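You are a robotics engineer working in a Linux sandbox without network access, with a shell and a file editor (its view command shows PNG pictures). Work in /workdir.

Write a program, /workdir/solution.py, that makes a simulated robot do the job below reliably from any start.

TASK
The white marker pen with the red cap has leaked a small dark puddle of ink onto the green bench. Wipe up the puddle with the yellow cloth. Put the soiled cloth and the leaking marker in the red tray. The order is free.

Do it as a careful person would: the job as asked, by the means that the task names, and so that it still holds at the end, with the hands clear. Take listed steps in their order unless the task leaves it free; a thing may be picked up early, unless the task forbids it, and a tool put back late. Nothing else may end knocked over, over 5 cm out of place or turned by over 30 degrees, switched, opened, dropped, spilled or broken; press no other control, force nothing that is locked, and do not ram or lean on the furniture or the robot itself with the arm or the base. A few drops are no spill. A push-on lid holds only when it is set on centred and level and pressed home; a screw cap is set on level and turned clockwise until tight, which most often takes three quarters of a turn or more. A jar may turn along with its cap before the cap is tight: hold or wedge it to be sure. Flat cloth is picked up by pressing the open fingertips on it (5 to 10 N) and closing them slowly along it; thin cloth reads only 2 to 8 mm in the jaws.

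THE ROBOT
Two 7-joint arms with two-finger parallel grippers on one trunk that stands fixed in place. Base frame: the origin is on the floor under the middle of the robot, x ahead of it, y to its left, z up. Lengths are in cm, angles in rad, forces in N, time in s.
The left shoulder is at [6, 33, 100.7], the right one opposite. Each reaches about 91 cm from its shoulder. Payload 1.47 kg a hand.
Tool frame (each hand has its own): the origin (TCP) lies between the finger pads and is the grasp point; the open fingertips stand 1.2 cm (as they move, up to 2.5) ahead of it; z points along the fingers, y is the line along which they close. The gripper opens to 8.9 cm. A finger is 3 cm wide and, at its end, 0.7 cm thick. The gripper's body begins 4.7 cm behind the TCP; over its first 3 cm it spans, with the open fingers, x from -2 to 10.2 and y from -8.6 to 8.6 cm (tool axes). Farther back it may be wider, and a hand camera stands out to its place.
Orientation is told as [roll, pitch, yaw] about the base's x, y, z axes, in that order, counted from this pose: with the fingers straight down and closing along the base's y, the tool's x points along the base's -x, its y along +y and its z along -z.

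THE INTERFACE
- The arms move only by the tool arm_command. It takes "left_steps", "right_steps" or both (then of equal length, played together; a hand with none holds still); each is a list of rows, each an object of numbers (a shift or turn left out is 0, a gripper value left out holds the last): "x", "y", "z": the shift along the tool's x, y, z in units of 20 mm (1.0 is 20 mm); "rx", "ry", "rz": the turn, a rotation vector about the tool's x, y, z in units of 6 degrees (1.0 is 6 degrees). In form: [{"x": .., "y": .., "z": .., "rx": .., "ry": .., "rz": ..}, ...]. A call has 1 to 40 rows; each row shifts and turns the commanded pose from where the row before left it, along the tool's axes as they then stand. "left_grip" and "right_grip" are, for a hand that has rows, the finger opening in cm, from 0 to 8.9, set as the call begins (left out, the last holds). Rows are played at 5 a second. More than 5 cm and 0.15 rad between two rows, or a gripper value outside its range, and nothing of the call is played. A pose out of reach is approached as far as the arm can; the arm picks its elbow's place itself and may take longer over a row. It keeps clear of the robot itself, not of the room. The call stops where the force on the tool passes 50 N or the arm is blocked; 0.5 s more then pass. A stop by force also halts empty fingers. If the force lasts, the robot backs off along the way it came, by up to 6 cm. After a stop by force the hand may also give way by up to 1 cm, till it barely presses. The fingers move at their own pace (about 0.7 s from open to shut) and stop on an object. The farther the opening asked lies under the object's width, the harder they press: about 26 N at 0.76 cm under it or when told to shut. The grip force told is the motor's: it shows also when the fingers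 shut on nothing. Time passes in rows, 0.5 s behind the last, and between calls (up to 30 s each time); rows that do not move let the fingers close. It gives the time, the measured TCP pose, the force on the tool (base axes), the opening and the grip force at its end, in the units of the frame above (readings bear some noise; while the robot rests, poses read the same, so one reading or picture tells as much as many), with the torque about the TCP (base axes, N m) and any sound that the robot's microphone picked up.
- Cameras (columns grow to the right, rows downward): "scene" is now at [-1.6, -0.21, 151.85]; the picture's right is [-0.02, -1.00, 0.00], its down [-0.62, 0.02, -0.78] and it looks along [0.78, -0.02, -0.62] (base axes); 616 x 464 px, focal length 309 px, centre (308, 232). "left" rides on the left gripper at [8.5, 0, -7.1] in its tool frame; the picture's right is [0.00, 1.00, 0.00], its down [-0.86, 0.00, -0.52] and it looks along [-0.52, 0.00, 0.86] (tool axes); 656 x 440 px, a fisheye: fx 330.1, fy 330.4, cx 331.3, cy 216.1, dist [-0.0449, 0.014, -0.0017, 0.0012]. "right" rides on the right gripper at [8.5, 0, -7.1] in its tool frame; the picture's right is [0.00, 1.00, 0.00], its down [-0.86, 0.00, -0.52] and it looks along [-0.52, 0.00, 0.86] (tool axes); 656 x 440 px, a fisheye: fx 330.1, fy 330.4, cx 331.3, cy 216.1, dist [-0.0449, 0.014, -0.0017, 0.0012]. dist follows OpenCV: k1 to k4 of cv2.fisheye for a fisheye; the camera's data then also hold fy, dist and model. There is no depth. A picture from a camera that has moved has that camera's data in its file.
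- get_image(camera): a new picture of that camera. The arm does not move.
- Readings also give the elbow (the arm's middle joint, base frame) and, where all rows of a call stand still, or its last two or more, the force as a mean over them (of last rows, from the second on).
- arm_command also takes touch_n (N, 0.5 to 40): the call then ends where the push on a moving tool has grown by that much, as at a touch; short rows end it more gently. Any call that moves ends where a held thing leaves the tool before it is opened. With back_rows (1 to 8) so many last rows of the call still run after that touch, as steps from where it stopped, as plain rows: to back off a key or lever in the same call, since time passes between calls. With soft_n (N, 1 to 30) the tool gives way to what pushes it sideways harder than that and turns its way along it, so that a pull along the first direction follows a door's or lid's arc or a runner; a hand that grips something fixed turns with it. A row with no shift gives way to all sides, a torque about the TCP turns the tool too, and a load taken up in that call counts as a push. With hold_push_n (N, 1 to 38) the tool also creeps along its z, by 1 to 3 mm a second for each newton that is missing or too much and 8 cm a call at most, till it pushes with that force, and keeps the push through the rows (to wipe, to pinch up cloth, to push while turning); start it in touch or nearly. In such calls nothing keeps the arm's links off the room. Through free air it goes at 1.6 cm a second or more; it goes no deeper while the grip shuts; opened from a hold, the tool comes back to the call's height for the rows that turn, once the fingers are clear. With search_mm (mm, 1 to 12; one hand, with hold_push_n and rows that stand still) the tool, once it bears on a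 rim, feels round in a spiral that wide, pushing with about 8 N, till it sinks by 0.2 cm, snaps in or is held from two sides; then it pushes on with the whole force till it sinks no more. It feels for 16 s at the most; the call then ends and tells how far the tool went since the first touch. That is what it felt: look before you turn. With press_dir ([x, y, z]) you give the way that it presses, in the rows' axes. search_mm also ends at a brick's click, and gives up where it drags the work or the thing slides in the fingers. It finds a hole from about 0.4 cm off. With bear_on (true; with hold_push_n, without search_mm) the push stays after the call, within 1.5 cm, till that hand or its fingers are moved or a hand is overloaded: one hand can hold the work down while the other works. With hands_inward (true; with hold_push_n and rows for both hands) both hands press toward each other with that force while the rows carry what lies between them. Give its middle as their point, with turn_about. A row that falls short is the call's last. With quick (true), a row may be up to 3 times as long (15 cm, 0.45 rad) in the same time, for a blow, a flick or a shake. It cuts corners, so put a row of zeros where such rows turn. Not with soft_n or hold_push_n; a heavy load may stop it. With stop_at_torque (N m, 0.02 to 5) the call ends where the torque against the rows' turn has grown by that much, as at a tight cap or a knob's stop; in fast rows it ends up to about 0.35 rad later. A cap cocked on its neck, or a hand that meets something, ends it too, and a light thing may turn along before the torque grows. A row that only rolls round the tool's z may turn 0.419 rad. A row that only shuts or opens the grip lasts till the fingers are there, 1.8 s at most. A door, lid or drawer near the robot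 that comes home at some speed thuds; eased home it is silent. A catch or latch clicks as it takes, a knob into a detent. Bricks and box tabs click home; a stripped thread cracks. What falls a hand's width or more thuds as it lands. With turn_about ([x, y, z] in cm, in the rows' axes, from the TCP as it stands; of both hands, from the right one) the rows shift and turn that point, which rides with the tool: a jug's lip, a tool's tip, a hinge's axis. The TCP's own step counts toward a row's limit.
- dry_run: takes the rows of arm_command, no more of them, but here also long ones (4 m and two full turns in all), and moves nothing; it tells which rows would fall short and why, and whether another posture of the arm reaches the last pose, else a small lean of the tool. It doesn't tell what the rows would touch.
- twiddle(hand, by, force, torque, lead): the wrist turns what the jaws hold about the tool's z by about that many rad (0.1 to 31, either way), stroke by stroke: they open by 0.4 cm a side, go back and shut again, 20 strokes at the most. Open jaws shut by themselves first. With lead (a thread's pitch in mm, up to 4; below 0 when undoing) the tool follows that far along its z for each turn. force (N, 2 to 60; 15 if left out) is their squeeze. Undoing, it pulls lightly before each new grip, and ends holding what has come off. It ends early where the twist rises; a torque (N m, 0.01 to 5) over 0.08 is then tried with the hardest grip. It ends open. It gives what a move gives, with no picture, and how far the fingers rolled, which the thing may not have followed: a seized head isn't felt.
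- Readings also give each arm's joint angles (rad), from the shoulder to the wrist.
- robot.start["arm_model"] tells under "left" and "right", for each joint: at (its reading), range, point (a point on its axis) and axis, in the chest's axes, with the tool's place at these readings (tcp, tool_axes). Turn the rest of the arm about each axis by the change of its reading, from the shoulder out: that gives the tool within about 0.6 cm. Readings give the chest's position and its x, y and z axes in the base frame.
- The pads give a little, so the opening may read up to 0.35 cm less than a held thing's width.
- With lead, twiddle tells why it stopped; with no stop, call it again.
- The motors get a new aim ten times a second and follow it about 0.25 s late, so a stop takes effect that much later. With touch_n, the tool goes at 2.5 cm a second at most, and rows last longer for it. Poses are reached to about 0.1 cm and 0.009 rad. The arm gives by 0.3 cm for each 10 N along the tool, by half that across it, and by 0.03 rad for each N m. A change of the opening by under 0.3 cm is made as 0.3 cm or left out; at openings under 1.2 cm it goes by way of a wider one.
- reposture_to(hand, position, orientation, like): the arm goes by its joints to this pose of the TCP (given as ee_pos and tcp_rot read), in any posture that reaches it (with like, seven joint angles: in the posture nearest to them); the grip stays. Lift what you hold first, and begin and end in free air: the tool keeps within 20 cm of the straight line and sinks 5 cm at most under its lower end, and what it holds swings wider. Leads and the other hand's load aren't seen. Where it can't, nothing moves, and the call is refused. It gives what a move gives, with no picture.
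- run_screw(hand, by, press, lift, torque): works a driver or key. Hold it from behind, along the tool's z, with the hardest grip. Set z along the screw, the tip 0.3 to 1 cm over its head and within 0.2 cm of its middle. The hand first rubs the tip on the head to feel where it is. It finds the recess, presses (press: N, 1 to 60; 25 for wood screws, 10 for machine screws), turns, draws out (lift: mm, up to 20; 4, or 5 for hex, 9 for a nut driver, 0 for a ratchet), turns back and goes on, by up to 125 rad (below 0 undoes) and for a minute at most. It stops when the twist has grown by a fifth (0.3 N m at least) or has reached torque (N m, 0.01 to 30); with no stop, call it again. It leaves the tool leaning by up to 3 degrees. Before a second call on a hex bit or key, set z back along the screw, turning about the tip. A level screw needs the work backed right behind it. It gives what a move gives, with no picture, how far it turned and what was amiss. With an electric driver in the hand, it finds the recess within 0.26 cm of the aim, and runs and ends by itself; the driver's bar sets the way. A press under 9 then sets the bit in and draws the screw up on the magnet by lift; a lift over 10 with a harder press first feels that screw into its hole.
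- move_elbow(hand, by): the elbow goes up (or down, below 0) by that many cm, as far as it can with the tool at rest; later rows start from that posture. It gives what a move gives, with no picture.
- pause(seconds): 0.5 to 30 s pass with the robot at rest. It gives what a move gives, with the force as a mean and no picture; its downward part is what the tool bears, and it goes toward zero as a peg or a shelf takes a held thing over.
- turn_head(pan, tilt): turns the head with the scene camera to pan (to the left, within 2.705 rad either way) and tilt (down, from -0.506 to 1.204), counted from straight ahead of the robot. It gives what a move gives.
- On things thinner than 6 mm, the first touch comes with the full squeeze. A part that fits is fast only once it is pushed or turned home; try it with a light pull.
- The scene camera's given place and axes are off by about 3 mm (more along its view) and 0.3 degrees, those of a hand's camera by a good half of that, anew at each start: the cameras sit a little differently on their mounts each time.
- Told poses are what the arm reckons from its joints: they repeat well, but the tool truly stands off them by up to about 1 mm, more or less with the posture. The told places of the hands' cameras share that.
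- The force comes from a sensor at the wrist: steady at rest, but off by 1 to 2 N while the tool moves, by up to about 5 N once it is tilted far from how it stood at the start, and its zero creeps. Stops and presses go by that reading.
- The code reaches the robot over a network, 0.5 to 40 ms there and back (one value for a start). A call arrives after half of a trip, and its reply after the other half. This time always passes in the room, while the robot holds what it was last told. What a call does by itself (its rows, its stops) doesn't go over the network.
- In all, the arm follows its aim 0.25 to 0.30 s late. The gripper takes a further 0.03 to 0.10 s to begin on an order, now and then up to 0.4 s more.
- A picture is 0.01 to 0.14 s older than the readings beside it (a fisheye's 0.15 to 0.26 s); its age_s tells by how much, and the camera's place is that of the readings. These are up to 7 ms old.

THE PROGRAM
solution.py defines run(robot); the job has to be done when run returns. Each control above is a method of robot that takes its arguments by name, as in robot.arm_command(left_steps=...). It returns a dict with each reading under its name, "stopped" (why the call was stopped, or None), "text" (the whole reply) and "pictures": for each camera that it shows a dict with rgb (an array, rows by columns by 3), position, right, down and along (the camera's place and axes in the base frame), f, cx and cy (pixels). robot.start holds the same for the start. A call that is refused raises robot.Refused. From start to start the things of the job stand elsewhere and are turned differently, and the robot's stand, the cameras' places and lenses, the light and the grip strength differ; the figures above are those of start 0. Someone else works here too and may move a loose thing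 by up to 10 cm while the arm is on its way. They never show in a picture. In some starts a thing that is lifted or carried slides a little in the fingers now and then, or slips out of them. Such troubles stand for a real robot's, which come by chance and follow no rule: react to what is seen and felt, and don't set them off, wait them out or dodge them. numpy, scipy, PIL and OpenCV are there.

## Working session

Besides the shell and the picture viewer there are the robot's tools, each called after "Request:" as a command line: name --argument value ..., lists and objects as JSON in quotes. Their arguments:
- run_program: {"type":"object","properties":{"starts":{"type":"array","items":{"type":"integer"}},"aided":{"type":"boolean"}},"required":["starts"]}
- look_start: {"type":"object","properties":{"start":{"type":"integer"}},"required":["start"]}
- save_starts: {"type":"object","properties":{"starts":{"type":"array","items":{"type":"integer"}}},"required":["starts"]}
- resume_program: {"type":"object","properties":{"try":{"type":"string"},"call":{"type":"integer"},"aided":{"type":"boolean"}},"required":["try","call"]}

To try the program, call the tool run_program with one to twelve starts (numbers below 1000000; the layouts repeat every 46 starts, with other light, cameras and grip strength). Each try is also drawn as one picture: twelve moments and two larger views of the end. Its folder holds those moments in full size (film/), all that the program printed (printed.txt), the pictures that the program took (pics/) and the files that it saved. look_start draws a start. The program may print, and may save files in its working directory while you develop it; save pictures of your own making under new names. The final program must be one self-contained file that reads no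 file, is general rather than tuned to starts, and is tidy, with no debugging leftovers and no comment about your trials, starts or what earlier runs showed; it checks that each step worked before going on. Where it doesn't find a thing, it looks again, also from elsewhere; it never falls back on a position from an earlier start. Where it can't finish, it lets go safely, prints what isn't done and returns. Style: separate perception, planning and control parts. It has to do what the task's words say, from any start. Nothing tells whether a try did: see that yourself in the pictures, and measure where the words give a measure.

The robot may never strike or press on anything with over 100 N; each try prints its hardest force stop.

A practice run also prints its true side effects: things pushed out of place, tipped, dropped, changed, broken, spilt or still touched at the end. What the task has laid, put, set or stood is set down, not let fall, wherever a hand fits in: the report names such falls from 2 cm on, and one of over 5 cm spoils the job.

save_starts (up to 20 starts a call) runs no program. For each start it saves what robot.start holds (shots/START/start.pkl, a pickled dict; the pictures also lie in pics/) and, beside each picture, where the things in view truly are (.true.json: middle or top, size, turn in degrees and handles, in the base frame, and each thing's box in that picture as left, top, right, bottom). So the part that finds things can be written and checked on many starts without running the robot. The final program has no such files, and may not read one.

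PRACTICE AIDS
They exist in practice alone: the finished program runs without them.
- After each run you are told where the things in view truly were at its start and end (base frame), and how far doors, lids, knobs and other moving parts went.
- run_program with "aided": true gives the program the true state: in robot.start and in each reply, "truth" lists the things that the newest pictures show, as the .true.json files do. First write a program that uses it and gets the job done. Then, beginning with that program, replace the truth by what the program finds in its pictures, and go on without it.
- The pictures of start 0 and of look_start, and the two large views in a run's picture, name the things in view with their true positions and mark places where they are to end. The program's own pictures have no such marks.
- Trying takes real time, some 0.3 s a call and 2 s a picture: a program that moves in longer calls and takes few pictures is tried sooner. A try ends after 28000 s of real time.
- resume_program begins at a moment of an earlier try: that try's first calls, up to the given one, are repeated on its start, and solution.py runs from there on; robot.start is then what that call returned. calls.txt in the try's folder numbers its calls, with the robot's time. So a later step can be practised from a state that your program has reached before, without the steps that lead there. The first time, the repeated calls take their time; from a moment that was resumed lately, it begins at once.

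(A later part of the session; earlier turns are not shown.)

```bash
cd /workdir; cat src/c_planning.py
```

```text
# ------------------------------------------------------------------ planning

FINGERS_DOWN = np.diag([-1.0, 1.0, -1.0])
MARKER_OPENING, CLOTH_OPENING = 3.0, 6.0
RUN_UP = 13.0


@dataclass
class Pose:
    """The TCP's place, the hand's unwrapped yaw, and the way and angle that the fingers lean."""
    position: np.ndarray
    yaw: float
    lean: np.ndarray

    def __post_init__(self):
        tilt = Rotation.from_rotvec([self.lean[1], -self.lean[0], 0.0])
        self.axes = (tilt * Rotation.from_rotvec(self.yaw * UP)).as_matrix() @ FINGERS_DOWN

    @classmethod
    def from_axes(cls, position, axes, near_yaw=0.0):
        lean = heading(bearing(axes[:, 2])) * np.arccos(np.clip(-axes[2, 2], -1, 1))
        upright = Rotation.from_rotvec([-lean[1], lean[0], 0.0]).as_matrix() @ axes
        turn = (bearing(-upright[:, 0]) - near_yaw + np.pi) % (2 * np.pi) - np.pi
        return cls(np.array(position, float), near_yaw + turn, lean)

    @classmethod
    def aimed(cls, point, ahead, yaw, lean):
        """The pose that has the point so far ahead of the TCP."""
        return cls(np.array(point, float), yaw, lean).backed(ahead)

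    @property
    def tip(self):
        return self.position + FINGERTIP * self.axes[:, 2]

    def shifted(self, by):
        return replace(self, position=self.position + by)

    def backed(self, by):
        return self.shifted(-by * self.axes[:, 2])

    def no_lower_than(self, z):
        return self.shifted(UP * max(0.0, z - self.position[2]))

    def towards(self, other, part):
        return Pose(self.position + part * (other.position - self.position),
                    self.yaw + part * (other.yaw - self.yaw), self.lean + part * (other.lean - self.lean))

    def carry(self, points):
        """Points of the tool frame in the base frame."""
        return points @ self.axes.T + self.position


class Reach:
    """What one arm can get to, judged by its wrist's place and its last joint's range."""

    def __init__(self, side, start):
        model = start['arm_model'][side]
        shoulder, _, _, elbow, wrist = np.array(model['point'])[:5]
        along, _, ahead = (model['tcp'] - wrist) @ np.array(model['tool_axes']).T
        self.outward = 1.0 if side == 'left' else -1.0
        self.shoulder = shoulder + start['chest position']
        self.span = distance(shoulder, elbow) + distance(elbow, wrist) - 1.8
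        self.hand_length = abs(ahead)
        self.wrist_offset = np.sqrt(distance(model['tcp'], wrist) ** 2 - ahead ** 2)

    def bearing_of(self, point):
        return bearing(point[:2] - self.shoulder[:2])

    def admit(self, pose):
        """The pose with its yaw wound into the last joint's range, or None if out of reach."""
        flange = pose.position - self.hand_length * pose.axes[:, 2] - self.shoulder
        lengthwise = flange @ pose.axes[:, 2]
        sideways = np.sqrt(max(flange @ flange - lengthwise ** 2, 0.0)) - self.wrist_offset
        turn = self.outward * (pose.yaw - bearing(flange)) % (2 * np.pi)
        if not (24 < np.hypot(lengthwise, sideways) < self.span and 0.25 < turn < 5.4):
            return None
        return replace(pose, yaw=bearing(flange) + self.outward * turn)

    def aim(self, point, ahead, yaw, least_lean=0.0):
        """The most upright pose in reach that has the point so far ahead of the TCP."""
        outward = heading(self.bearing_of(point))
        poses = (self.admit(Pose.aimed(point, ahead, yaw, outward * lean))
                 for lean in np.arange(least_lean, 0.9, 0.04))
        return next((pose for pose in poses if pose), None)

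    def easy_yaw(self, point):
        """A yaw at which the camera looks away from the shoulder."""
        return self.bearing_of(point) + 0.5 * self.outward

    def parking(self):
        place = self.shoulder + (20.0, 28.0 * self.outward, 8.0)
        return Pose(place, self.easy_yaw(place), np.zeros(2))


def hand_outline(opening):
    """Points on the hand's surface, in the tool frame."""
    finger = [(0.7, FINGERTIP), (1.4, 1.6), (1.5, 0.0), (1.5, -1.5)]
    linkage = [(2.1, -2.3), (3.1, -3.1), (4.1, -3.8), (5.1, -4.4), (4.4, -6.0)]
    points = [(x, side * (opening / 2 + y), z) for side in (-1, 1)
              for part, xs in ((finger, (-1.6, 0, 1.6)), (linkage, (-1.2, 1.2))) for x in xs for y, z in part]
    points += product((-2.4, 2.4), (-5.3, -2.5, 0, 2.5, 5.3), (-4.7,))
    points += product((-3.2, 0, 3.2), (-5.3, 0, 5.3), (-8.0, -11.5, -15.0))
    points += product((-5.6,), (-1.6, 1.6), (-8.5, -12.0))
    points += product((7.0, 10.3), (-1.7, 1.7), (-5.8, -9.5))
    return np.array(points)


class Room:
    """The bench, the tray's walls and the bins with their heaps, as things to keep clear of."""

    def __init__(self, bench, tray, bins):
        self.bench, self.tray = bench, tray
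        self.bin_distance = WORK_AREA.signed_distance(bins)

    def gaps(self, points):
        """How far each point is from the containers."""
        xy, height = points[..., :2], points[..., 2] - self.bench
        to_bin = WORK_AREA.sample(self.bin_distance, xy)
        to_wall = np.abs(self.tray.signed_distance(xy) + TRAY_WALL / 2) - TRAY_WALL / 2
        solids = ((to_wall, TRAY_HEIGHT), (to_bin, BIN_HEIGHT), (to_bin + 0.3, BIN_HEAP))
        return np.min([np.maximum(beside, height - top) for beside, top in solids], axis=0)

    def clearance(self, poses, outline):
        points = np.array([pose.carry(outline) for pose in poses])
        body = points[:, outline[:, 2] < -3.0, 2]
        return min(self.gaps(points).min(), body.min() - self.bench)


def cheapest(options, penalty):
    """Of (cost, choice) pairs, the choice with the least cost plus penalty."""
    best, least = None, np.inf
    for cost, choice in sorted(options, key=lambda option: option[0]):
        if cost >= least:
            break
        total = cost + penalty(choice)
        if total < least:
            best, least = choice, total
    return best


def crowding(clearance):
    return np.inf if clearance < -0.4 else max(0.0, 1.5 - clearance) + 8 * max(0.0, 0.5 - clearance)


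def floor_under(xy, bench, tray):
    return bench + (TRAY_FLOOR if tray.signed_distance(xy) < 0 else 0.0)


def plan_marker_grasp(reach, room, marker, yaw_now, failed):
    """Fingers across the marker, leaning away from whatever stands next to it."""
    outline = hand_outline(MARKER_OPENING)
    floor = floor_under(marker.centre, room.bench, room.tray)
    axis = at_height(heading(marker.angle), 0.0)
    options = []
    for flip, roll, pitch in product((0, np.pi), np.radians(np.arange(-24, 25, 3)),
                                     np.radians(np.arange(-30, 31, 10))):
        axes = Rotation.from_rotvec(roll * axis) * Rotation.from_euler('yz', [pitch, marker.angle + flip])
        axes = axes.as_matrix() @ FINGERS_DOWN
        for offset in np.arange(-4.0, 4.1, 1.0):
            pose = Pose.from_axes(at_height(marker.along(offset), floor + MARKER_RADIUS), axes)
            spare = pose.carry(outline)[:, 2].min() - floor - 0.2 * np.cos(4 * roll)
            pose = reach.admit(pose.backed(spare / axes[2, 2]))
            if pose:
                cost = 3.5 * abs(roll) + 2.5 * abs(pitch) + 0.2 * abs(offset) + 0.08 * abs(pose.yaw - yaw_now)
                cost += 2 * sum(distance(pose.backed(8).position, old.backed(8).position) < 1.2 for old in failed)
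                options.append((cost, pose))
    return cheapest(options, lambda pose: crowding(
        room.clearance([pose.backed(by) for by in (0, 1.5, 3, 5, 8, RUN_UP)], outline)))


def plan_marker_placing(reach, room, held, yaw_now):
    """The marker level on the tray's floor, to one side so that the cloth has room.

    held gives points on the marker's axis in the tool frame, from end to end.
    """
    tray, outline = room.tray, hand_outline(MARKER_OPENING)
    axis = (held[-1] - held[0]) / distance(held[-1], held[0])
    below = np.array([0.0, 0.0, 1.0]) - axis[2] * axis
    below /= np.linalg.norm(below)
    in_hand = np.array([axis, np.cross(below, axis), below])
    options = []
    for quarter, aside, roll in product(range(4), np.arange(-4.5, 4.6, 1.5), np.radians(np.arange(-24, 25, 4))):
        angle = tray.angle + quarter * np.pi / 2
        level = at_height(heading(angle), 0.0)
        on_floor = np.array([level, np.cross(-UP, level), -UP]).T
        axes = Rotation.from_rotvec(roll * level).as_matrix() @ on_floor @ in_hand
        middle = at_height(tray.centre + aside * heading(angle + np.pi / 2),
                           room.bench + TRAY_FLOOR + MARKER_RADIUS + 0.25)
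        pose = reach.admit(Pose.from_axes(middle - axes @ held.mean(0), axes))
        if pose:
            pose = pose.shifted(UP * max(0.0, room.bench + TRAY_FLOOR + 0.1 - pose.carry(outline)[:, 2].min()))
            cost = 3 * abs(roll) + 0.3 * (4.5 - abs(aside)) + 0.2 * abs(pose.yaw - yaw_now) + 0.4 * (quarter % 2)
            options.append((cost, pose))

    def penalty(pose):
        if not reach.admit(pose.shifted(7 * UP)):
            return np.inf
        return crowding(room.clearance([pose, pose.shifted(3 * UP)], np.vstack([outline, held])) - 0.6)
    return cheapest(options, penalty)


def plan_low_route(room, start, end, held):
    """Two raised poses between which hand and marker pass clear, as low as they can be."""
    outline = np.vstack([hand_outline(2 * MARKER_RADIUS), held])
    for height in (7.5, 10.0, 13.0, 16.0, BIN_HEAP + 3):
        first, last = (pose.shifted(UP * (room.bench + height - pose.carry(held)[:, 2].min())) for pose in (start, end))
        if room.clearance([first.towards(last, part) for part in np.linspace(0.05, 1, 25)], outline) > 1.5:
            break
    return first, last


def plan_pinch(reach, room, cloth, loose_distance, yaw_now):
    """Both fingertips flat on the cloth near its middle, and on nothing that lies under it."""
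    grid = Grid(cloth.centre, 18.0, cloth.cell)
    depth = -grid.signed_distance(cloth.mask(grid))
    spots = grid.xy[::6, ::6][depth[::6, ::6] > min(2.5, 0.6 * depth.max())]
    outline = hand_outline(CLOTH_OPENING)
    options = []
    for spot, turn in product(spots, np.radians(np.arange(0, 360, 30))):
        yaw = reach.bearing_of(spot) + turn
        cost = 0.25 * distance(spot, cloth.centre) + max(0.0, 6.0 - float(WORK_AREA.sample(loose_distance, spot)))
        options.append((cost + 0.1 * abs(np.sin(turn)), (spot, yaw)))

    def pose_for(spot, yaw):
        outward = heading(yaw) * np.sign(heading(yaw) @ (spot - reach.shoulder[:2]))
        for lean in np.arange(0.0, 0.68, 0.06):
            tip = at_height(spot, floor_under(spot, room.bench, room.tray) + 1.5 * np.sin(lean))
            pose = reach.admit(Pose.aimed(tip, FINGERTIP, yaw, outward * lean))
            if pose:
                return pose
        return None

    def penalty(choice):
        pose = pose_for(*choice)
        if not pose:
            return np.inf
        clearance = room.clearance([pose, pose.backed(3), pose.backed(8)], outline)
        return 3 * np.linalg.norm(pose.lean) + 0.05 * abs(pose.yaw - yaw_now) + crowding(clearance - 0.5)

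    choice = cheapest(options, penalty)
    return pose_for(*choice) if choice else None


def plan_run_up(reach, room, target, bare_distance, loose_distance, yaw_now):
    """The pose beside the ink from which the cloth has the freest way to slide over it."""
    options = []
    for angle, flip in product(np.radians(np.arange(0, 360, 6)), (0, np.pi)):
        lane = target + np.multiply.outer(np.linspace(-RUN_UP - 3, 3, 14), heading(angle))
        tight = np.maximum(0, 7 - WORK_AREA.sample(bare_distance, lane)) ** 2
        risky = np.maximum(0, 10 - WORK_AREA.sample(loose_distance, lane)) ** 2
        options.append((tight.mean() + 2 * risky.mean(), (angle, angle + flip)))

    def pose_for(angle, yaw):
        far_side = target + 3 * heading(reach.bearing_of(target))
        over = reach.aim(at_height(far_side, room.bench), FINGERTIP, yaw)
        beside = at_height(target - RUN_UP * heading(angle), room.bench)
        return over and reach.aim(beside, FINGERTIP, yaw, np.linalg.norm(over.lean))

    def penalty(choice):
        pose = pose_for(*choice)
        if not pose:
            return np.inf
        run = at_height(target - pose.tip[:2], 0.0)
        clearance = room.clearance([pose.shifted(part * run) for part in (0, 0.5, 1)], hand_outline(0.3))
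        return 3 * np.linalg.norm(pose.lean) + 0.2 * abs(pose.yaw - yaw_now) + crowding(clearance - 0.5)

    choice = cheapest(options, penalty)
    return pose_for(*choice) if choice else None


def plan_strokes(start, target):
    """From the run-up across the ink, then to and fro and in circles over it."""
    ahead = (target - start) / distance(target, start)
    axes = np.array([ahead, (-ahead[1], ahead[0])])
    strokes = [(2.5, 0.0), (-3.0, 1.2), (2.5, 1.2), (-3.0, -1.2), (2.5, -1.2)]
    circles = [1.8 * heading(angle) for angle in np.arange(0, 6 * np.pi, np.pi / 6)]
    return target + np.array(strokes + circles + [(-4.0, 0.0)]) @ axes


def plan_cloth_placing(reach, room, spot, yaw_now):
    """Fingertips just over the tray's floor, with the cloth's folds along the tray."""
    tip = at_height(spot, room.bench + TRAY_FLOOR + 2.0)
    poses = [(turn, reach.aim(tip, FINGERTIP, room.tray.angle + turn)) for turn in np.arange(8) * np.pi / 4]
    options = [(abs(np.sin(turn)) + 0.2 * abs(pose.yaw - yaw_now), pose) for turn, pose in poses if pose]
    return cheapest(options, lambda pose: crowding(room.clearance([pose], hand_outline(CLOTH_OPENING)) - 0.6))


def plan_free_spot(reaches, bench, bare_distance, near, room_needed):
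    """A bare place near the given one that all these arms get to with little lean."""
    spots, room = WORK_AREA.xy[::6, ::6].reshape(-1, 2), bare_distance[::6, ::6].ravel()
    options = [(0.1 * distance(spot, near) + max(0.0, room_needed - free), spot)
               for spot, free in zip(spots, room) if free > room_needed / 2]

    def penalty(spot):
        poses = [reach.aim(at_height(spot, bench), FINGERTIP, reach.bearing_of(spot) + np.pi) for reach in reaches]
        return 8 * max(np.linalg.norm(pose.lean) for pose in poses) if all(poses) else np.inf
    return cheapest(options, penalty)
```

```bash
cd /workdir; cat src/d_control.py src/e_job.py; cat dev/trace.py dev/build.sh
```

```text
# ------------------------------------------------------------------- control

class Setback(Exception):
    """A step did not work; it may be tried again after a new look."""


class Rig:
    """The robot with its newest readings."""

    def __init__(self, robot):
        self.robot = robot
        self.readings = robot.start

    def command(self, **arguments):
        try:
            self.readings = self.robot.arm_command(**arguments)
        except self.robot.Refused as refusal:
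            raise Setback(f'a move was refused: {refusal}') from refusal
        return self.readings['stopped']

    def view(self, camera):
        return View(self.robot.get_image(camera=camera)['pictures'][camera])

    def head_view(self, point):
        """Turns the head towards a point and takes a picture."""
        sight = point - self.robot.start['pictures']['scene']['position']
        tilt = np.arctan2(-sight[2], np.hypot(*sight[:2]))
        self.robot.turn_head(pan=bearing(sight), tilt=float(np.clip(tilt, -0.5, 1.2)))
        return self.view('scene')


class Arm:
    """One arm, moved from pose to pose; speeds are in cm a row."""

    ROWS_A_CALL = 40
    TURN_A_ROW = 0.12

    def __init__(self, rig, side):
        self.rig, self.side = rig, side
        self.reach = Reach(side, rig.robot.start)
        self.yaw = 0.0
        self.load = None
        self.least_gap = 0.0

    def reading(self, name):
        return self.rig.readings[f'{self.side}_{name}']

    @property
    def pose(self):
        axes = Rotation.from_euler('xyz', self.reading('tcp_rot')).as_matrix() @ FINGERS_DOWN
        return Pose.from_axes(self.reading('ee_pos'), axes, self.yaw)

    @property
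    def gap(self):
        return self.reading('finger_gap')

    def view(self):
        return self.rig.view(self.side)

    def rows_through(self, poses, speed):
        steps = [self.pose]
        for target in poses:
            start = steps[-1]
            turn = abs(target.yaw - start.yaw) + distance(target.lean, start.lean)
            count = int(np.ceil(max(distance(start.position, target.position) / speed, turn / self.TURN_A_ROW, 1e-6)))
            steps += [start.towards(target, (i + 1) / count) for i in range(count)]
        rows = []
        for before, after in zip(steps, steps[1:]):
            shift = before.axes.T @ (after.position - before.position) / 2.0
            turn = Rotation.from_matrix(before.axes.T @ after.axes).as_rotvec() / np.radians(6)
            rows.append(dict(zip(('x', 'y', 'z', 'rx', 'ry', 'rz'), map(float, (*shift, *turn)))))
        return rows, [step.yaw for step in steps]

    def play(self, rows, yaws=None, opening=None, push=None, touch=None):
        """Plays the rows; tells whether they all ran."""
        options = {}
        if opening is not None:
            options[f'{self.side}_grip'] = float(opening)
        if push:
            options.update(hold_push_n=push, press_dir=[float(part) for part in self.pose.axes.T @ -UP])
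        if touch:
            options.update(touch_n=touch)
        batch = self.ROWS_A_CALL if yaws is None or np.ptp(yaws) < 2.8 else 22
        for first in range(0, len(rows), batch):
            stopped = self.rig.command(**{f'{self.side}_steps': rows[first:first + batch]}, **options)
            self.yaw = self.pose.yaw
            if stopped and self.load:
                self.rig.command(**{f'{self.side}_steps': [{}] * 3})
            self.check_load()
            if stopped:
                return False
        return True

    def check_load(self):
        if self.load and self.gap < self.least_gap:
            lost, self.load = self.load, None
            raise Setback(f'the {lost} slipped out of the {self.side} hand')

    def move(self, *poses, speed=3.5, opening=None):
        """Goes through the poses in free air and makes sure of the last."""
        if not all(poses):
            raise Setback(f'a place is out of the {self.side} arm\'s reach')
        target = poses[-1]
        for tolerance in (0.25, 2.5):
            arrived = self.play(*self.rows_through(poses, speed), opening=opening)
            pose = self.pose
            miss = distance(pose.position, target.position) + 12 * distance(pose.axes, target.axes)
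            if arrived and miss < tolerance:
                return
            if not arrived:
                break
            poses = [target]
        raise Setback(f'the {self.side} hand did not get to its place')

    def feel(self, target, force, speed=0.5):
        """Goes towards the pose until it touches something; tells how far short it ended."""
        self.play(*self.rows_through([target], speed), touch=force)
        return distance(self.pose.position, target.position)

    def slide(self, spots, push):
        """Slides the fingertips through the spots while pressing down."""
        pose = self.pose
        poses = [pose.shifted(at_height(spot - pose.tip[:2], 0.0)) for spot in spots]
        self.play([{}] * 4, push=push)
        if not self.play(self.rows_through(poses, 1.0)[0], push=push):
            raise Setback('the wiping stroke was stopped')

    def set_opening(self, opening, push=None):
        self.play([{}] * 2, opening=opening, push=push)

    def grasp(self, name, least_gap):
        """Takes note of what the shut fingers hold."""
        if self.gap < least_gap:
            raise Setback(f'the {self.side} hand missed the {name}')
        self.load, self.least_gap = name, least_gap

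    def release(self, opening):
        self.load = None
        self.set_opening(opening)
        self.play([{}] * 2)


# ----------------------------------------------------------------------- job

class Job:
    """The order of the steps, what is known of the bench, and the checks."""

    CRUISE = 21.0
    LOOK = 24.0
    TRIES = 7
    WIPES = 5
    INK_LEFT = 0.03

    def __init__(self, robot):
        self.rig = Rig(robot)
        self.arms = [Arm(self.rig, side) for side in ('right', 'left')]
        self.worker, self.helper = self.arms
        self.bench = self.tray = self.puddle = self.ink = None
        self.marker_place = self.cloth_place = None
        self.bins = np.zeros(WORK_AREA.shape, bool)
        self.bench_views = []
        self.failed_grasps = []
        self.cloth_hang = 0.0
        self.cloth_aim = np.zeros(2)
        self.wipes = 0
        self.to_do = {'wiping up the puddle', 'putting the marker in the tray', 'putting the cloth in the tray'}

    @property
    def room(self):
        return Room(self.bench, self.tray, self.bins)

    # Getting about and looking

    def travel(self, arm, target, opening=None):
        """Up to cruising height, across, and down to the target."""
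        if not target:
            raise Setback(f'a place is out of the {arm.side} arm\'s reach')
        height = self.bench + self.CRUISE
        arm.move(arm.pose.no_lower_than(height), target.no_lower_than(height), target, opening=opening)

    def park(self, arm):
        parking = arm.reach.parking()
        if distance(arm.pose.position, parking.position) > 3:
            self.travel(arm, parking)

    def look_at(self, spot, arm=None, standoff=LOOK, lean=0.0):
        """A hand camera's view of a spot on the bench."""
        arm = arm or self.worker
        point = at_height(spot, self.bench)
        yaws = (arm.yaw, arm.reach.easy_yaw(point), arm.reach.easy_yaw(point) + 0.5 * arm.reach.outward)
        pose = next(filter(None, (arm.reach.aim(point, standoff, yaw, lean) for yaw in yaws)), None)
        self.travel(arm, pose, opening=8.9)
        return arm.view()

    def looks_around(self, first):
        """Views of one place after another: the given one, the head's, then all along the bench."""
        if first is not None:
            yield self.look_at(first)
        yield self.rig.head_view(at_height(self.tray.centre, self.bench))
        for aside in (-14, 4, 22, -28):
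            yield self.look_at(self.tray.centre + (-14, aside))
        self.park(self.worker)
        yield self.rig.head_view(at_height(self.tray.centre, self.bench))
        yield self.look_at(self.tray.centre + (-14, 42), self.helper)
        self.park(self.helper)

    def search(self, name, finder, last_place):
        """Finds a thing, and then once more from above it."""
        for view in self.looks_around(last_place):
            thing = finder(view)
            if thing:
                self.park(self.helper)
                return thing, view
        raise Setback(f'the {name} is nowhere to be seen')

    def see_tray(self, *views):
        """Takes the tray's place from these views if they show it; tells how far it was off."""
        tray = find_tray(views, self.bench)
        if not tray:
            return None
        shift = distance(tray.centre, self.tray.centre)
        self.tray = tray
        return shift

    def look_into_tray(self):
        for _ in range(3):
            view = self.look_at(self.tray.centre)
            shift = self.see_tray(view)
            if shift is None:
                self.see_tray(self.rig.head_view(at_height(self.tray.centre, self.bench)))
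            elif shift < 4:
                return view
        raise Setback('the tray is not to be seen')

    def see_marker(self, view):
        return find_marker(view, self.bench + MARKER_RADIUS, self.tray)

    def see_cloth(self, view):
        return find_cloth(view, self.bench + 0.3)

    # Survey

    def first_views(self):
        """The start's pictures, then those from other directions of head and hands."""
        yield [View(picture) for picture in self.rig.robot.start['pictures'].values()]
        for ahead, aside in product((62.0, 40.0), (0.0, 20.0, -20.0)):
            for arm in self.arms:
                place = at_height((ahead - 16, aside + 24 * arm.reach.outward), arm.reach.shoulder[2] + 12)
                arm.move(arm.reach.aim(place, 0.0, arm.reach.easy_yaw(place)))
            scene = self.rig.head_view(np.array([ahead, aside, self.worker.reach.shoulder[2] - 25]))
            yield [scene] + [arm.view() for arm in self.arms]

    def survey(self):
        for views in self.first_views():
            bench = find_bench_height(views)
            tray = bench and find_tray(views, bench)
            if tray:
                break
        else:
            raise Setback('the bench with the tray and the cloth is not to be seen')
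        self.bench, self.tray, self.bench_views = bench, tray, views
        self.worker, self.helper = sorted(self.arms, key=lambda arm: distance(arm.reach.shoulder[:2], tray.centre))
        hand_views_first = sorted(views, key=lambda view: view.position[2])
        marker = next(filter(None, map(self.see_marker, hand_views_first)), None)
        cloth = max(filter(None, map(self.see_cloth, views)), key=lambda patch: patch.area, default=None)
        self.marker_place = marker and marker.centre
        self.cloth_place = cloth and cloth.centre
        self.park(self.helper)
        self.locate_puddle()
        self.feel_bench()

    def locate_puddle(self):
        rough = find_puddle(self.bench_views, self.bench)
        for view in self.looks_around(rough and rough.centre):
            self.bench_views.append(view)
            rough = find_puddle(self.bench_views, self.bench)
            if rough:
                close = self.look_at(rough.centre)
                self.bench_views.append(close)
                blots = [Patch(WORK_AREA.xy[blob], WORK_AREA.cell) for blob in find_blots(close, self.bench)]
                self.puddle = next((blot for blot in blots if distance(blot.centre, rough.centre) < 2), rough)
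                self.ink = self.puddle
                self.park(self.helper)
                return
        raise Setback('the puddle is nowhere to be seen')

    def bench_maps(self):
        """Distances to anything but bare bench, and to small loose things."""
        taken = ~(find_bare_bench(self.bench_views, self.bench) | WORK_AREA.grown(self.puddle.mask(WORK_AREA), 1.5))
        loose = np.any(WORK_AREA.blobs(taken, 1.5, 50) or [taken & False], axis=0)
        taken |= self.tray.signed_distance(WORK_AREA.xy) < 0
        return WORK_AREA.signed_distance(taken), WORK_AREA.signed_distance(loose)

    def free_spot(self, arms, near, room_needed):
        keep_off = [WORK_AREA.signed_distance(self.puddle.mask(WORK_AREA)) - 2, self.bench_maps()[0]]
        if self.marker_place is not None:
            keep_off.append(np.linalg.norm(WORK_AREA.xy - self.marker_place, axis=-1) - MARKER_LENGTH / 2)
        return plan_free_spot([arm.reach for arm in arms], self.bench, np.min(keep_off, axis=0), near, room_needed)

    def feel_bench(self):
        """Sharpens the bench's height with a light touch on a bare spot."""
        arm = self.worker
        spot = self.free_spot([arm], self.puddle.centre, 4.5)
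        pose = spot is not None and arm.reach.aim(at_height(spot, self.bench), FINGERTIP, arm.reach.easy_yaw(spot))
        if not pose or self.room.clearance([pose], hand_outline(0.0)) < 1:
            return
        self.travel(arm, pose.shifted(4 * UP), opening=1.5)
        arm.feel(pose.shifted(-2 * UP), 2)
        felt = arm.pose.carry(hand_outline(1.5))[:, 2].min()
        if abs(felt - self.bench) < 1.4:
            self.bench = felt

    # The marker

    def stow_marker(self):
        arm = self.worker
        marker, view = self.search('marker', self.see_marker, self.marker_place)
        self.marker_place = marker.centre
        if self.tray.signed_distance(marker.centre) > -1:
            held = self.pick_up_marker(marker)
            self.lay_marker_in_tray(held)
            self.marker_place = arm.pose.tip[:2]
        marker = self.see_marker(self.look_into_tray())
        if not marker or self.tray.signed_distance(marker.along(np.array([-4.0, 4.0]))).max() > -1:
            raise Setback('the marker is not seen in the tray')
        self.marker_place = marker.centre
        self.to_do.discard('putting the marker in the tray')

    def line_up_on_marker(self, marker):
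        """Plans the grasp anew from above until the marker is seen to lie as planned."""
        arm = self.worker
        grasp, view = None, self.look_at(marker.centre)
        for _ in range(6):
            planned_for, marker = marker, self.see_marker(view)
            if not marker:
                raise Setback('the marker is no longer where it was')
            self.marker_place = marker.centre
            self.see_tray(view)
            self.bins = find_bins(view, self.bench)
            ends = np.array([-5.0, 5.0])
            drift = marker.along(ends) - planned_for.along(ends)
            if grasp and np.abs(drift).max() < 0.8:
                sideways = heading(marker.angle + np.pi / 2)
                spot = grasp.tip - MARKER_RADIUS * grasp.axes[:, 2]
                offset = (spot[:2] - marker.centre) @ heading(marker.angle)
                error = (marker.along(offset) - planned_for.along(offset)) @ sideways
                return grasp.shifted(at_height(error * sideways, 0.0)), marker
            grasp = plan_marker_grasp(arm.reach, self.room, marker, arm.yaw, self.failed_grasps)
            if not grasp:
                raise Setback('no clear grasp on the marker')
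            self.travel(arm, grasp.backed(RUN_UP), opening=5.5)
            view = arm.view()
        raise Setback('the marker does not lie still')

    def pick_up_marker(self, marker):
        """Lifts the marker; gives points on its axis in the tool frame."""
        arm = self.worker
        grasp, marker = self.line_up_on_marker(marker)
        arm.move(grasp.backed(8), opening=MARKER_OPENING)
        if arm.feel(grasp, 2.5) > 0.45:
            self.failed_grasps.append(grasp)
            raise Setback('the hand met something on its way to the marker')
        arm.set_opening(0.0)
        arm.grasp('marker', 1.2)
        axis = marker.along(np.linspace(-0.5, 0.5, 7) * MARKER_LENGTH)
        z = floor_under(marker.centre, self.bench, self.tray) + MARKER_RADIUS
        held = (np.column_stack([axis, np.full(len(axis), z)]) - arm.pose.position) @ arm.pose.axes
        held[:, 1] = 0.0
        arm.move(grasp.backed(7), speed=1.5)
        return held

    def lay_marker_in_tray(self, held):
        arm = self.worker
        for _ in range(4):
            placing = plan_marker_placing(arm.reach, self.room, held, arm.yaw)
            if not placing:
                raise Setback('no clear way to lay the marker in the tray')
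            arm.move(*plan_low_route(self.room, arm.pose, placing, held), speed=2.0)
            shift = self.see_tray(arm.view(), self.rig.view('scene'))
            if shift is None or shift < 1.0:
                break
        if arm.feel(placing, 5) > 1.2:
            raise Setback('the marker met something above the tray\'s floor')
        arm.release(MARKER_OPENING)
        arm.move(arm.pose.backed(10), speed=2.0)

    # The cloth

    def use_and_stow_cloth(self):
        cloth, _ = self.search('cloth', self.see_cloth, self.cloth_place)
        self.cloth_place = cloth.centre
        if self.ink or not self.lies_in_tray(cloth):
            self.fetch_cloth(cloth)
            if self.ink:
                self.wipe()
            self.lay_cloth_in_tray()
        cloth = self.see_cloth(self.look_into_tray())
        if not cloth:
            raise Setback('the cloth is not seen in the tray')
        self.cloth_place = cloth.centre
        if not self.lies_in_tray(cloth):
            self.cloth_aim = np.clip(self.tray.centre - cloth.centre, -2.5, 2.5)
            raise Setback('the cloth hangs out of the tray')
        self.to_do.discard('putting the cloth in the tray')

    def lies_in_tray(self, cloth):
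        return np.mean(self.tray.signed_distance(cloth.points) < 0.3) > 0.97

    def fetch_cloth(self, cloth):
        """Leaves the cloth hanging from the worker's hand; the helper brings it nearer if need be."""
        if plan_pinch(self.worker.reach, self.room, cloth, self.bench_maps()[1], self.worker.yaw):
            self.pick_up_cloth(self.worker, cloth)
            return
        arm = self.helper
        spot = self.free_spot(self.arms, cloth.centre, 9.0)
        if spot is None:
            raise Setback('no place to pass the cloth from hand to hand')
        self.park(self.worker)
        self.pick_up_cloth(arm, cloth)
        self.land_cloth(arm, arm.reach.aim(at_height(spot, self.bench), FINGERTIP, arm.yaw))
        arm.release(CLOTH_OPENING)
        self.park(arm)
        self.pick_up_cloth(self.worker, self.search('cloth', self.see_cloth, spot)[0])

    def pick_up_cloth(self, arm, cloth):
        loose_distance = self.bench_maps()[1]
        for _ in range(5):
            pinch = plan_pinch(arm.reach, self.room, cloth, loose_distance, arm.yaw)
            if not pinch:
                raise Setback('no clear pinch on the cloth')
            self.travel(arm, pinch.backed(17), opening=CLOTH_OPENING)
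            planned_for, cloth = cloth, self.see_cloth(arm.view())
            if not cloth:
                raise Setback('the cloth is no longer where it was')
            self.cloth_place = cloth.centre
            if distance(cloth.centre, planned_for.centre) < 1.5:
                break
        arm.move(pinch.backed(4.5))
        if arm.feel(pinch.shifted(-1.2 * UP), 3) > 4.5:
            raise Setback('the hand met something on its way to the cloth')
        arm.play([{}] * 4, push=7)
        for opening in np.arange(CLOTH_OPENING - 1, -0.5, -1.0):
            arm.set_opening(opening, push=7)
        arm.grasp('cloth', 0.08)
        lay_flat = cloth.area > 280
        self.cloth_hang = np.linalg.norm(cloth.points - pinch.tip[:2], axis=1).max() if lay_flat else 20.0
        arm.move(self.dangling(arm, arm.pose), speed=2.0)

    def dangling(self, arm, pose):
        """The pose above this one from which the cloth hangs clear of the tray's rim."""
        tip = at_height(pose.tip, self.bench + TRAY_HEIGHT + self.cloth_hang + 1.0)
        return arm.reach.aim(tip, FINGERTIP, pose.yaw, np.linalg.norm(pose.lean))

    def land_cloth(self, arm, pose):
        """Carries the hanging cloth over the pose and lowers it until the fingers bear on it."""
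        if not pose:
            raise Setback('no clear place to set the cloth down')
        arm.move(self.dangling(arm, arm.pose), self.dangling(arm, pose), speed=2.5)
        self.cloth_place = pose.tip[:2]
        arm.move(pose.shifted(3 * UP), speed=2.0)
        arm.feel(pose.shifted(-0.5 * UP), 4)

    def wipe(self):
        """Slides the cloth over the ink from beside it, until the helper's camera sees none."""
        arm = self.worker
        run_up = plan_run_up(arm.reach, self.room, self.puddle.centre, *self.bench_maps(), arm.yaw)
        self.land_cloth(arm, run_up)
        while self.ink and self.wipes < self.WIPES:
            self.cloth_place = self.puddle.centre
            arm.slide(plan_strokes(run_up.tip[:2], self.ink.centre), push=6)
            self.wipes += 1
            self.land_cloth(arm, run_up)
            self.inspect_bench()
        self.park(self.helper)

    def inspect_bench(self):
        for standoff, lean in ((20.0, 0.4), (26.0, 0.3), (26.0, 0.6)):
            ink = find_ink(self.look_at(self.puddle.centre, self.helper, standoff, lean), self.bench, self.puddle)
            if ink is not None:
                self.ink = ink if ink.area > self.INK_LEFT else None
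                if not self.ink:
                    self.to_do.discard('wiping up the puddle')
                return

    def lay_cloth_in_tray(self):
        arm = self.worker
        arm.move(self.dangling(arm, arm.pose), speed=2.0)
        for _ in range(4):
            aside = np.zeros(2)
            if self.marker_place is not None and self.tray.signed_distance(self.marker_place) < 0:
                aside = 0.25 * (self.tray.centre - self.marker_place)
            placing = plan_cloth_placing(arm.reach, self.room, self.tray.centre + aside + self.cloth_aim, arm.yaw)
            if not placing:
                raise Setback('no clear way to lay the cloth in the tray')
            arm.move(self.dangling(arm, placing), speed=2.0)
            self.cloth_place = self.tray.centre
            shift = self.see_tray(arm.view(), self.rig.view('scene'))
            if shift is None or shift < 1.2:
                break
        arm.move(placing.shifted(5 * UP), speed=1.5)
        arm.feel(placing, 4)
        arm.release(5.0)
        arm.move(arm.pose.backed(12), speed=1.5)

    # Recovery and the whole

    def free_hands(self):
        """Sets down whatever a hand still holds, and draws the hands up clear of the bench."""
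        for arm in self.arms:
            if arm.load:
                self.set_down(arm)
            pose = arm.pose
            if self.bench and pose.position[2] < self.bench + self.CRUISE - 3:
                opening = max(arm.gap, MARKER_OPENING)
                arm.play(*arm.rows_through([pose.backed(10)], 1.5), opening=opening)

    def set_down(self, arm):
        name, pose = arm.load, arm.pose
        spot = self.free_spot([arm], pose.tip[:2], 8.0)
        try:
            if spot is not None:
                over = pose.no_lower_than(self.bench + (self.CRUISE if name == 'cloth' else 12.0))
                arm.move(over, arm.reach.aim(at_height(spot, over.tip[2]), FINGERTIP, pose.yaw), speed=2.0)
        except Setback as setback:
            print(f'while setting the {name} down: {setback}')
        arm.load = None
        pose = arm.pose
        arm.feel(pose.shifted(UP * (self.bench - pose.tip[2])), 4)
        arm.release(MARKER_OPENING + 1)
        setattr(self, f'{name}_place', arm.pose.tip[:2])

    def persist(self, step):
        """Tries a step until it works; tells whether it did."""
        for _ in range(self.TRIES):
            try:
                step()
                return True
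            except Setback as setback:
                print(f'{step.__name__}: {setback}')
                self.free_hands()
        return False

    def run(self):
        try:
            if self.persist(self.survey):
                self.persist(self.stow_marker)
                self.persist(self.use_and_stow_cloth)
        except Setback as setback:
            print(f'stopped: {setback}')
        print('not done: ' + ', '.join(sorted(self.to_do)) if self.to_do else 'done')


def run(robot):
    Job(robot).run()


# ---- dev trace
_cmd=Rig.command
def _command(self,**a):
    r=_cmd(self,**a); l=self.readings
    h='left' if 'left_steps' in a else 'right'
    import traceback
    st=[f.name for f in traceback.extract_stack() if f.name not in('_command','play','run','persist','<module>')][-3:]
    print(l['time_s'],h[0],'/'.join(st),len(a[h+'_steps']),l[h+'_ee_pos'],l[h+'_tcp_rot'],'F',l[h+'_force'],'gap',l[h+'_finger_gap'],'j7',l[h+'_joint angles'][6],(r or '')[:130], l.get('sound',''), [k for k in l if 'sound' in k or 'heard' in k])
    return r
Rig.command=_command
def _wrap(name,fmt):
    f=globals()[name]
    def g(*a,**k):
        r=f(*a,**k); print('   >',name,'None' if r is None else fmt(r)); return r
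    globals()[name]=g
_P=lambda p:f'{p.position.round(2)} yaw {np.degrees(p.yaw):.0f} lean {np.degrees(p.lean).round(0)}'
for n in ('plan_marker_grasp','plan_marker_placing','plan_pinch','plan_run_up','plan_cloth_placing'): _wrap(n,_P)
for n in ('find_tray','find_marker'): _wrap(n,lambda m:f'{m.centre.round(2)} {np.degrees(m.angle):.1f}')
for n in ('find_cloth','find_puddle','find_ink'): _wrap(n,lambda m:f'{m.centre.round(2) if m.area else None} area {m.area:.3f}')
for n in ('find_bench_height','plan_free_spot'): _wrap(n,str)
#!/bin/bash
cd /workdir; cat src/[a-e]_*.py "$@" > solution.py; python3 -m py_compile solution.py && echo built
```

```bash
cd /workdir; ls runs/007_start0 runs/007_start0/pics | head -80; cut -c1-230 runs/007_start0/printed.txt | head -110
```

```text
runs/007_start0:
calls.txt
film
film.png
pics
printed.txt
solution.py

runs/007_start0/pics:
000_left.json
000_left.png
000_right.json
000_right.png
000_scene.json
000_scene.png
004_scene.json
004_scene.png
006_right.json
006_right.png
009_right.json
009_right.png
014_right.json
014_right.png
017_right.json
017_right.png
020_right.json
020_right.png
030_right.json
030_right.png
032_right.json
032_right.png
034_right.json
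034_right.png
042_right.json
042_right.png
045_right.json
045_right.png
048_right.json
048_right.png
058_right.json
058_right.png
061_right.json
061_right.png
065_right.json
065_right.png
074_right.json
074_right.png
077_right.json
077_right.png
081_right.json
081_right.png
090_right.json
090_right.png
092_right.json
092_right.png
095_right.json
095_right.png
104_right.json
104_right.png
106_right.json
106_right.png
110_right.json
110_right.png
118_right.json
118_right.png
121_right.json
121_right.png
160_right.json
160_right.png
165_right.json
165_right.png
209_right.json
209_right.png
213_right.json
213_right.png
250_right.json
250_right.png
254_right.json
254_right.png
290_right.json
   > find_bench_height 76.5
   > find_tray [ 75.07 -17.21] 0.0
   > find_marker None
   > find_marker [ 69.31 -31.01] -173.7
   > find_cloth [59.95 18.07] area 208.000
   > find_cloth [61.03 19.37] area 315.312
   > find_cloth [60.84 19.65] area 314.812
4.7 l park/travel/move 17 [26.04, 61.08, 108.72] [0.002, -0.003, 1.45] F [0.4, 0.1, 0.4] gap 8.9 j7 -2.126   []
   > find_puddle None
   > find_puddle None
9.1 r look_at/travel/move 12 [61.08, -31.16, 100.42] [-0.002, -0.003, -0.468] F [-0.3, 0.1, 0.3] gap 8.9 j7 -2.847   []
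   > find_puddle [58.77 -8.27] area 11.188
11.6 r look_at/travel/move 9 [58.74, -8.26, 100.58] [0.005, 0.0, -0.468] F [-0.4, -0.4, 0.0] gap 8.9 j7 -2.44   []
   > plan_free_spot [64.5 -1.5]
14.9 r feel_bench/travel/move 10 [64.4, -1.58, 83.01] [0.0, 0.004, -0.005] F [-0.3, -0.1, -0.5] gap 1.44 j7 -2.88   []
17.5 r survey/feel_bench/feel 13 [64.49, -1.51, 79.37] [0.0, 0.004, -0.005] F [-0.1, -0.1, 0.9] gap 1.44 j7 -2.883 stopped in row 10 (right hand): the force on the tool changed by as much as was asked; the commanded pose now lies 
21.2 r look_at/travel/move 16 [69.15, -31.04, 100.9] [0.003, -0.002, -0.471] F [0.2, -0.5, 0.0] gap 8.83 j7 -2.848   []
   > find_marker [ 68.67 -31.16] -173.1
22.5 r look_at/travel/move 3 [68.73, -31.11, 100.9] [0.003, -0.001, -0.47] F [0.0, -0.2, 0.1] gap 8.83 j7 -2.852   []
   > find_marker [ 68.65 -30.93] -173.0
   > find_tray [ 74.   -17.42] 0.0
   > plan_marker_grasp [ 68.69 -31.25  79.84] yaw -173 lean [-1.  9.]
29.0 r line_up_on_marker/travel/move 26 [68.94, -33.29, 92.67] [-0.155, -0.005, -3.018] F [-0.1, -0.1, 0.4] gap 5.44 j7 -0.562   []
   > find_marker [ 69.17 -30.9 ] -173.2
   > find_tray [ 76.11 -17.  ] -1.0
30.1 r stow_marker/pick_up_marker/move 2 [68.82, -32.58, 87.84] [-0.155, 0.0, -3.018] F [0.1, -0.1, 0.7] gap 2.94 j7 -0.599   []
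34.1 r stow_marker/pick_up_marker/feel 17 [68.72, -31.24, 79.69] [-0.155, -0.002, -3.018] F [-0.1, 0.0, 0.2] gap 2.94 j7 -0.639   []
35.3 r stow_marker/pick_up_marker/set_opening 2 [68.73, -31.25, 79.72] [-0.155, -0.002, -3.018] F [0.0, -0.1, 0.5] gap 1.34 j7 -0.639   []
36.6 r stow_marker/pick_up_marker/move 5 [68.74, -32.03, 84.68] [-0.163, 0.005, -3.02] F [0.2, 0.1, 0.1] gap 0.0 j7 -0.616 stopped in row 4 (right hand): the held thing left the tool; the commanded pose is now the measured one  []
37.8 r stow_marker/pick_up_marker/move 3 [68.75, -32.03, 84.68] [-0.163, 0.005, -3.02] F [0.3, 0.0, 0.3] gap 0.0 j7 -0.616   []
stow_marker: the marker slipped out of the right hand
39.8 r _run_module_as_main/_run_code/free_hands 7 [68.87, -33.61, 94.56] [-0.163, 0.005, -3.018] F [-0.1, -0.3, 0.0] gap 3.01 j7 -0.557   []
41.2 r look_at/travel/move 4 [69.17, -30.91, 100.93] [-0.002, 0.002, -3.018] F [-0.1, -0.2, 0.0] gap 8.9 j7 -0.414   []
   > find_marker [ 68.97 -30.8 ] -173.1
42.4 r look_at/travel/move 3 [69.02, -30.89, 100.87] [-0.002, 0.0, -3.018] F [0.0, -0.2, 0.3] gap 8.9 j7 -0.417   []
   > find_marker [ 69.   -30.83] -173.1
   > find_tray [ 75.72 -17.17] 0.0
   > plan_marker_grasp [ 69.04 -31.15  79.84] yaw -173 lean [-1.  9.]
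44.5 r line_up_on_marker/travel/move 5 [69.27, -33.12, 92.7] [-0.157, -0.002, -3.023] F [-0.2, 0.3, 1.2] gap 5.47 j7 -0.548   []
   > find_marker [ 69.12 -30.99] -173.3
   > find_tray [ 76.07 -17.1 ] 0.0
45.7 r stow_marker/pick_up_marker/move 2 [69.22, -32.63, 87.79] [-0.157, -0.002, -3.023] F [-0.2, -0.3, 0.3] gap 3.01 j7 -0.578   []
49.7 r stow_marker/pick_up_marker/feel 17 [69.09, -31.4, 79.85] [-0.154, 0.005, -3.023] F [0.1, 0.0, 0.4] gap 3.01 j7 -0.623   []
51.1 r stow_marker/pick_up_marker/set_opening 2 [69.09, -31.4, 79.86] [-0.154, 0.005, -3.023] F [0.4, 0.0, 0.4] gap 0.0 j7 -0.623   []
stow_marker: the right hand missed the marker
53.2 r _run_module_as_main/_run_code/free_hands 7 [69.18, -32.97, 89.78] [-0.154, 0.005, -3.023] F [-0.1, 0.0, 0.0] gap 3.01 j7 -0.571   []
55.0 r look_at/travel/move 6 [69.2, -30.91, 100.92] [0.004, 0.0, -3.016] F [0.1, -0.1, 0.4] gap 8.9 j7 -0.412   []
   > find_marker [ 73.49 -36.89] -170.0
56.6 r look_at/travel/move 4 [72.41, -36.84, 100.84] [0.006, 0.035, -3.016] F [0.2, -0.2, 0.4] gap 8.9 j7 -0.452   []
   > find_marker [ 73.59 -36.91] -170.7
   > find_tray [ 75.8  -16.97] 1.0
   > plan_marker_grasp [ 77.38 -35.29  80.03] yaw -171 lean [  4. -24.]
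59.4 r line_up_on_marker/travel/move 7 [76.02, -30.94, 98.34] [0.366, 0.016, -2.984] F [-0.1, -0.3, 0.6] gap 5.47 j7 -0.199   []
60.5 r line_up_on_marker/travel/move 2 [76.48, -30.19, 91.83] [0.419, -0.004, -2.984] F [-0.1, -0.5, 0.1] gap 5.44 j7 -0.208   []
   > find_marker [ 73.68 -36.65] -169.4
   > find_tray [ 76.6  -16.79] 1.0
61.7 r stow_marker/pick_up_marker/move 2 [76.79, -31.71, 87.41] [0.419, 0.0, -2.974] F [0.1, -0.5, 0.3] gap 2.94 j7 -0.237   []
65.7 r stow_marker/pick_up_marker/feel 17 [77.33, -34.94, 79.9] [0.419, 0.0, -2.983] F [-0.3, 0.1, 0.5] gap 2.94 j7 -0.243   []
67.1 r stow_marker/pick_up_marker/set_opening 2 [77.31, -34.98, 79.91] [0.419, 0.0, -2.983] F [-0.2, -0.2, 0.7] gap 0.0 j7 -0.243   []
stow_marker: the right hand missed the marker
69.2 r _run_module_as_main/_run_code/free_hands 7 [76.71, -30.98, 89.13] [0.421, 0.002, -2.983] F [0.0, -0.2, 0.2] gap 3.01 j7 -0.216   []
71.2 r look_at/travel/move 8 [76.58, -31.04, 95.96] [0.419, 0.004, -2.986] F [-0.3, -0.2, 0.4] gap 8.9 j7 -0.164   []
72.6 r look_at/travel/move 4 [71.79, -36.49, 100.8] [0.016, 0.075, -2.974] F [-0.2, -0.2, 0.4] gap 8.9 j7 -0.489   []
   > find_marker [ 73.37 -36.72] -170.7
73.9 r look_at/travel/move 3 [72.34, -36.78, 100.9] [0.003, 0.042, -2.985] F [0.1, -0.5, 0.2] gap 8.9 j7 -0.456   []
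74.7 r look_at/travel/move 1 [72.49, -36.71, 100.88] [0.016, 0.037, -2.972] F [-0.4, -0.2, 0.0] gap 8.9 j7 -0.459   []
   > find_marker [ 73.52 -36.95] -170.9
   > find_tray [ 75.78 -17.14] 0.0
   > plan_marker_grasp [ 77.31 -35.35  80.03] yaw -171 lean [  4. -24.]
77.1 r line_up_on_marker/travel/move 7 [75.86, -30.87, 98.26] [0.368, 0.004, -2.974] F [0.0, 0.3, 0.2] gap 5.47 j7 -0.197   []
78.2 r line_up_on_marker/travel/move 2 [76.43, -30.23, 92.01] [0.415, 0.0, -2.988] F [0.1, -0.1, 0.1] gap 5.47 j7 -0.176   []
   > find_marker [ 73.59 -36.8 ] -169.5
   > find_tray [ 76.39 -16.81] 1.0
79.6 r stow_marker/pick_up_marker/move 2 [76.7, -31.87, 87.29] [0.424, 0.0, -2.979] F [-0.2, -0.6, 0.2] gap 2.94 j7 -0.195   []
83.3 r stow_marker/pick_up_marker/feel 16 [77.24, -35.04, 79.95] [0.415, 0.002, -2.986] F [0.3, 0.7, 0.2] gap 2.94 j7 -0.204   []
84.7 r stow_marker/pick_up_marker/set_opening 2 [77.25, -35.02, 79.94] [0.415, 0.002, -2.986] F [-0.3, -0.4, 0.3] gap 0.0 j7 -0.202   []
stow_marker: the right hand missed the marker
86.7 r _run_module_as_main/_run_code/free_hands 7 [76.64, -31.1, 89.15] [0.414, -0.002, -2.984] F [0.3, -0.6, 0.2] gap 3.01 j7 -0.173   []
88.0 r look_at/travel/move 8 [76.58, -31.13, 96.12] [0.414, 0.002, -2.981] F [0.0, -0.2, 0.0] gap 8.9 j7 -0.154   []
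89.5 r look_at/travel/move 4 [71.59, -36.61, 100.93] [0.019, 0.08, -2.984] F [-0.2, -0.2, 0.0] gap 8.9 j7 -0.424   []
   > find_marker [ 73.55 -37.08] -170.9
90.8 r look_at/travel/move 3 [71.68, -37.08, 100.78] [0.016, 0.071, -2.984] F [-0.1, -0.3, -0.1] gap 8.9 j7 -0.429   []
91.6 r look_at/travel/move 1 [71.58, -36.94, 100.83] [0.019, 0.08, -2.984] F [-0.1, 0.2, 0.1] gap 8.9 j7 -0.429   []
   > find_marker [ 73.51 -37.02] -170.6
   > find_tray [ 75.66 -17.38] 0.0
   > plan_marker_grasp [ 77.29 -35.39  80.03] yaw -171 lean [  4. -24.]
94.6 r line_up_on_marker/travel/move 7 [76.1, -30.61, 98.18] [0.393, 0.013, -2.978] F [0.0, -0.2, 0.0] gap 5.47 j7 -0.157   []
96.4 r line_up_on_marker/travel/move 2 [76.38, -30.06, 91.79] [0.417, 0.0, -2.981] F [-0.3, -0.4, 0.1] gap 5.47 j7 -0.119   []
   > find_marker [ 73.58 -36.69] -169.2
   > find_tray [ 76.34 -16.74] 0.0
97.5 r stow_marker/pick_up_marker/move 2 [76.68, -31.8, 87.46] [0.417, -0.002, -2.974] F [0.3, 0.0, 0.4] gap 2.94 j7 -0.133   []
101.6 r stow_marker/pick_up_marker/feel 17 [77.27, -35.11, 79.99] [0.417, -0.002, -2.983] F [-0.3, -0.1, 0.4] gap 2.94 j7 -0.131   []
103.0 r stow_marker/pick_up_marker/set_opening 2 [77.25, -35.17, 79.92] [0.42, 0.005, -2.983] F [0.0, -0.1, 0.0] gap 0.0 j7 -0.127   []
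stow_marker: the right hand missed the marker
105.0 r _run_module_as_main/_run_code/free_hands 7 [76.54, -31.12, 89.07] [0.42, 0.005, -2.985] F [-0.5, -0.6, -0.3] gap 3.01 j7 -0.106   []
106.5 r look_at/travel/move 8 [76.48, -31.09, 96.35] [0.419, 0.0, -2.983] F [0.1, -0.1, 0.3] gap 8.9 j7 -0.127   []
108.1 r look_at/travel/move 4 [71.62, -36.63, 100.86] [0.021, 0.08, -2.983] F [-0.4, -0.2, -0.2] gap 8.9 j7 -0.377   []
   > find_marker [ 73.56 -37.08] -171.1
109.3 r look_at/travel/move 3 [71.72, -36.91, 100.78] [0.019, 0.073, -2.983] F [-0.1, 0.1, -0.1] gap 8.9 j7 -0.38   []
   > find_marker [ 73.56 -37.  ] -170.9
   > find_tray [ 75.75 -17.2 ] 1.0
   > plan_marker_grasp [ 77.36 -35.39  80.03] yaw -171 lean [  4. -24.]
111.5 r line_up_on_marker/travel/move 7 [76.07, -30.76, 98.33] [0.377, 0.01, -2.976] F [-0.4, -0.1, 0.4] gap 5.47 j7 -0.143   []
112.7 r line_up_on_marker/travel/move 2 [76.41, -30.18, 91.9] [0.417, 0.0, -2.988] F [-0.2, -0.4, -0.1] gap 5.47 j7 -0.093   []
   > find_marker [ 73.63 -36.6 ] -169.4
   > find_tray [ 76.33 -16.6 ] 1.0
114.0 r stow_marker/pick_up_marker/move 2 [76.79, -31.81, 87.32] [0.421, 0.004, -2.981] F [-0.3, -0.4, -0.1] gap 3.01 j7 -0.096   []
117.8 r stow_marker/pick_up_marker/feel 16 [77.29, -34.84, 79.91] [0.419, 0.004, -2.981] F [0.0, -0.4, 0.1] gap 3.01 j7 -0.098   []
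119.0 r stow_marker/pick_up_marker/set_opening 2 [77.3, -34.83, 79.9] [0.417, -0.005, -2.981] F [-0.4, 0.1, 0.0] gap 0.0 j7 -0.101   []
stow_marker: the right hand missed the marker
```

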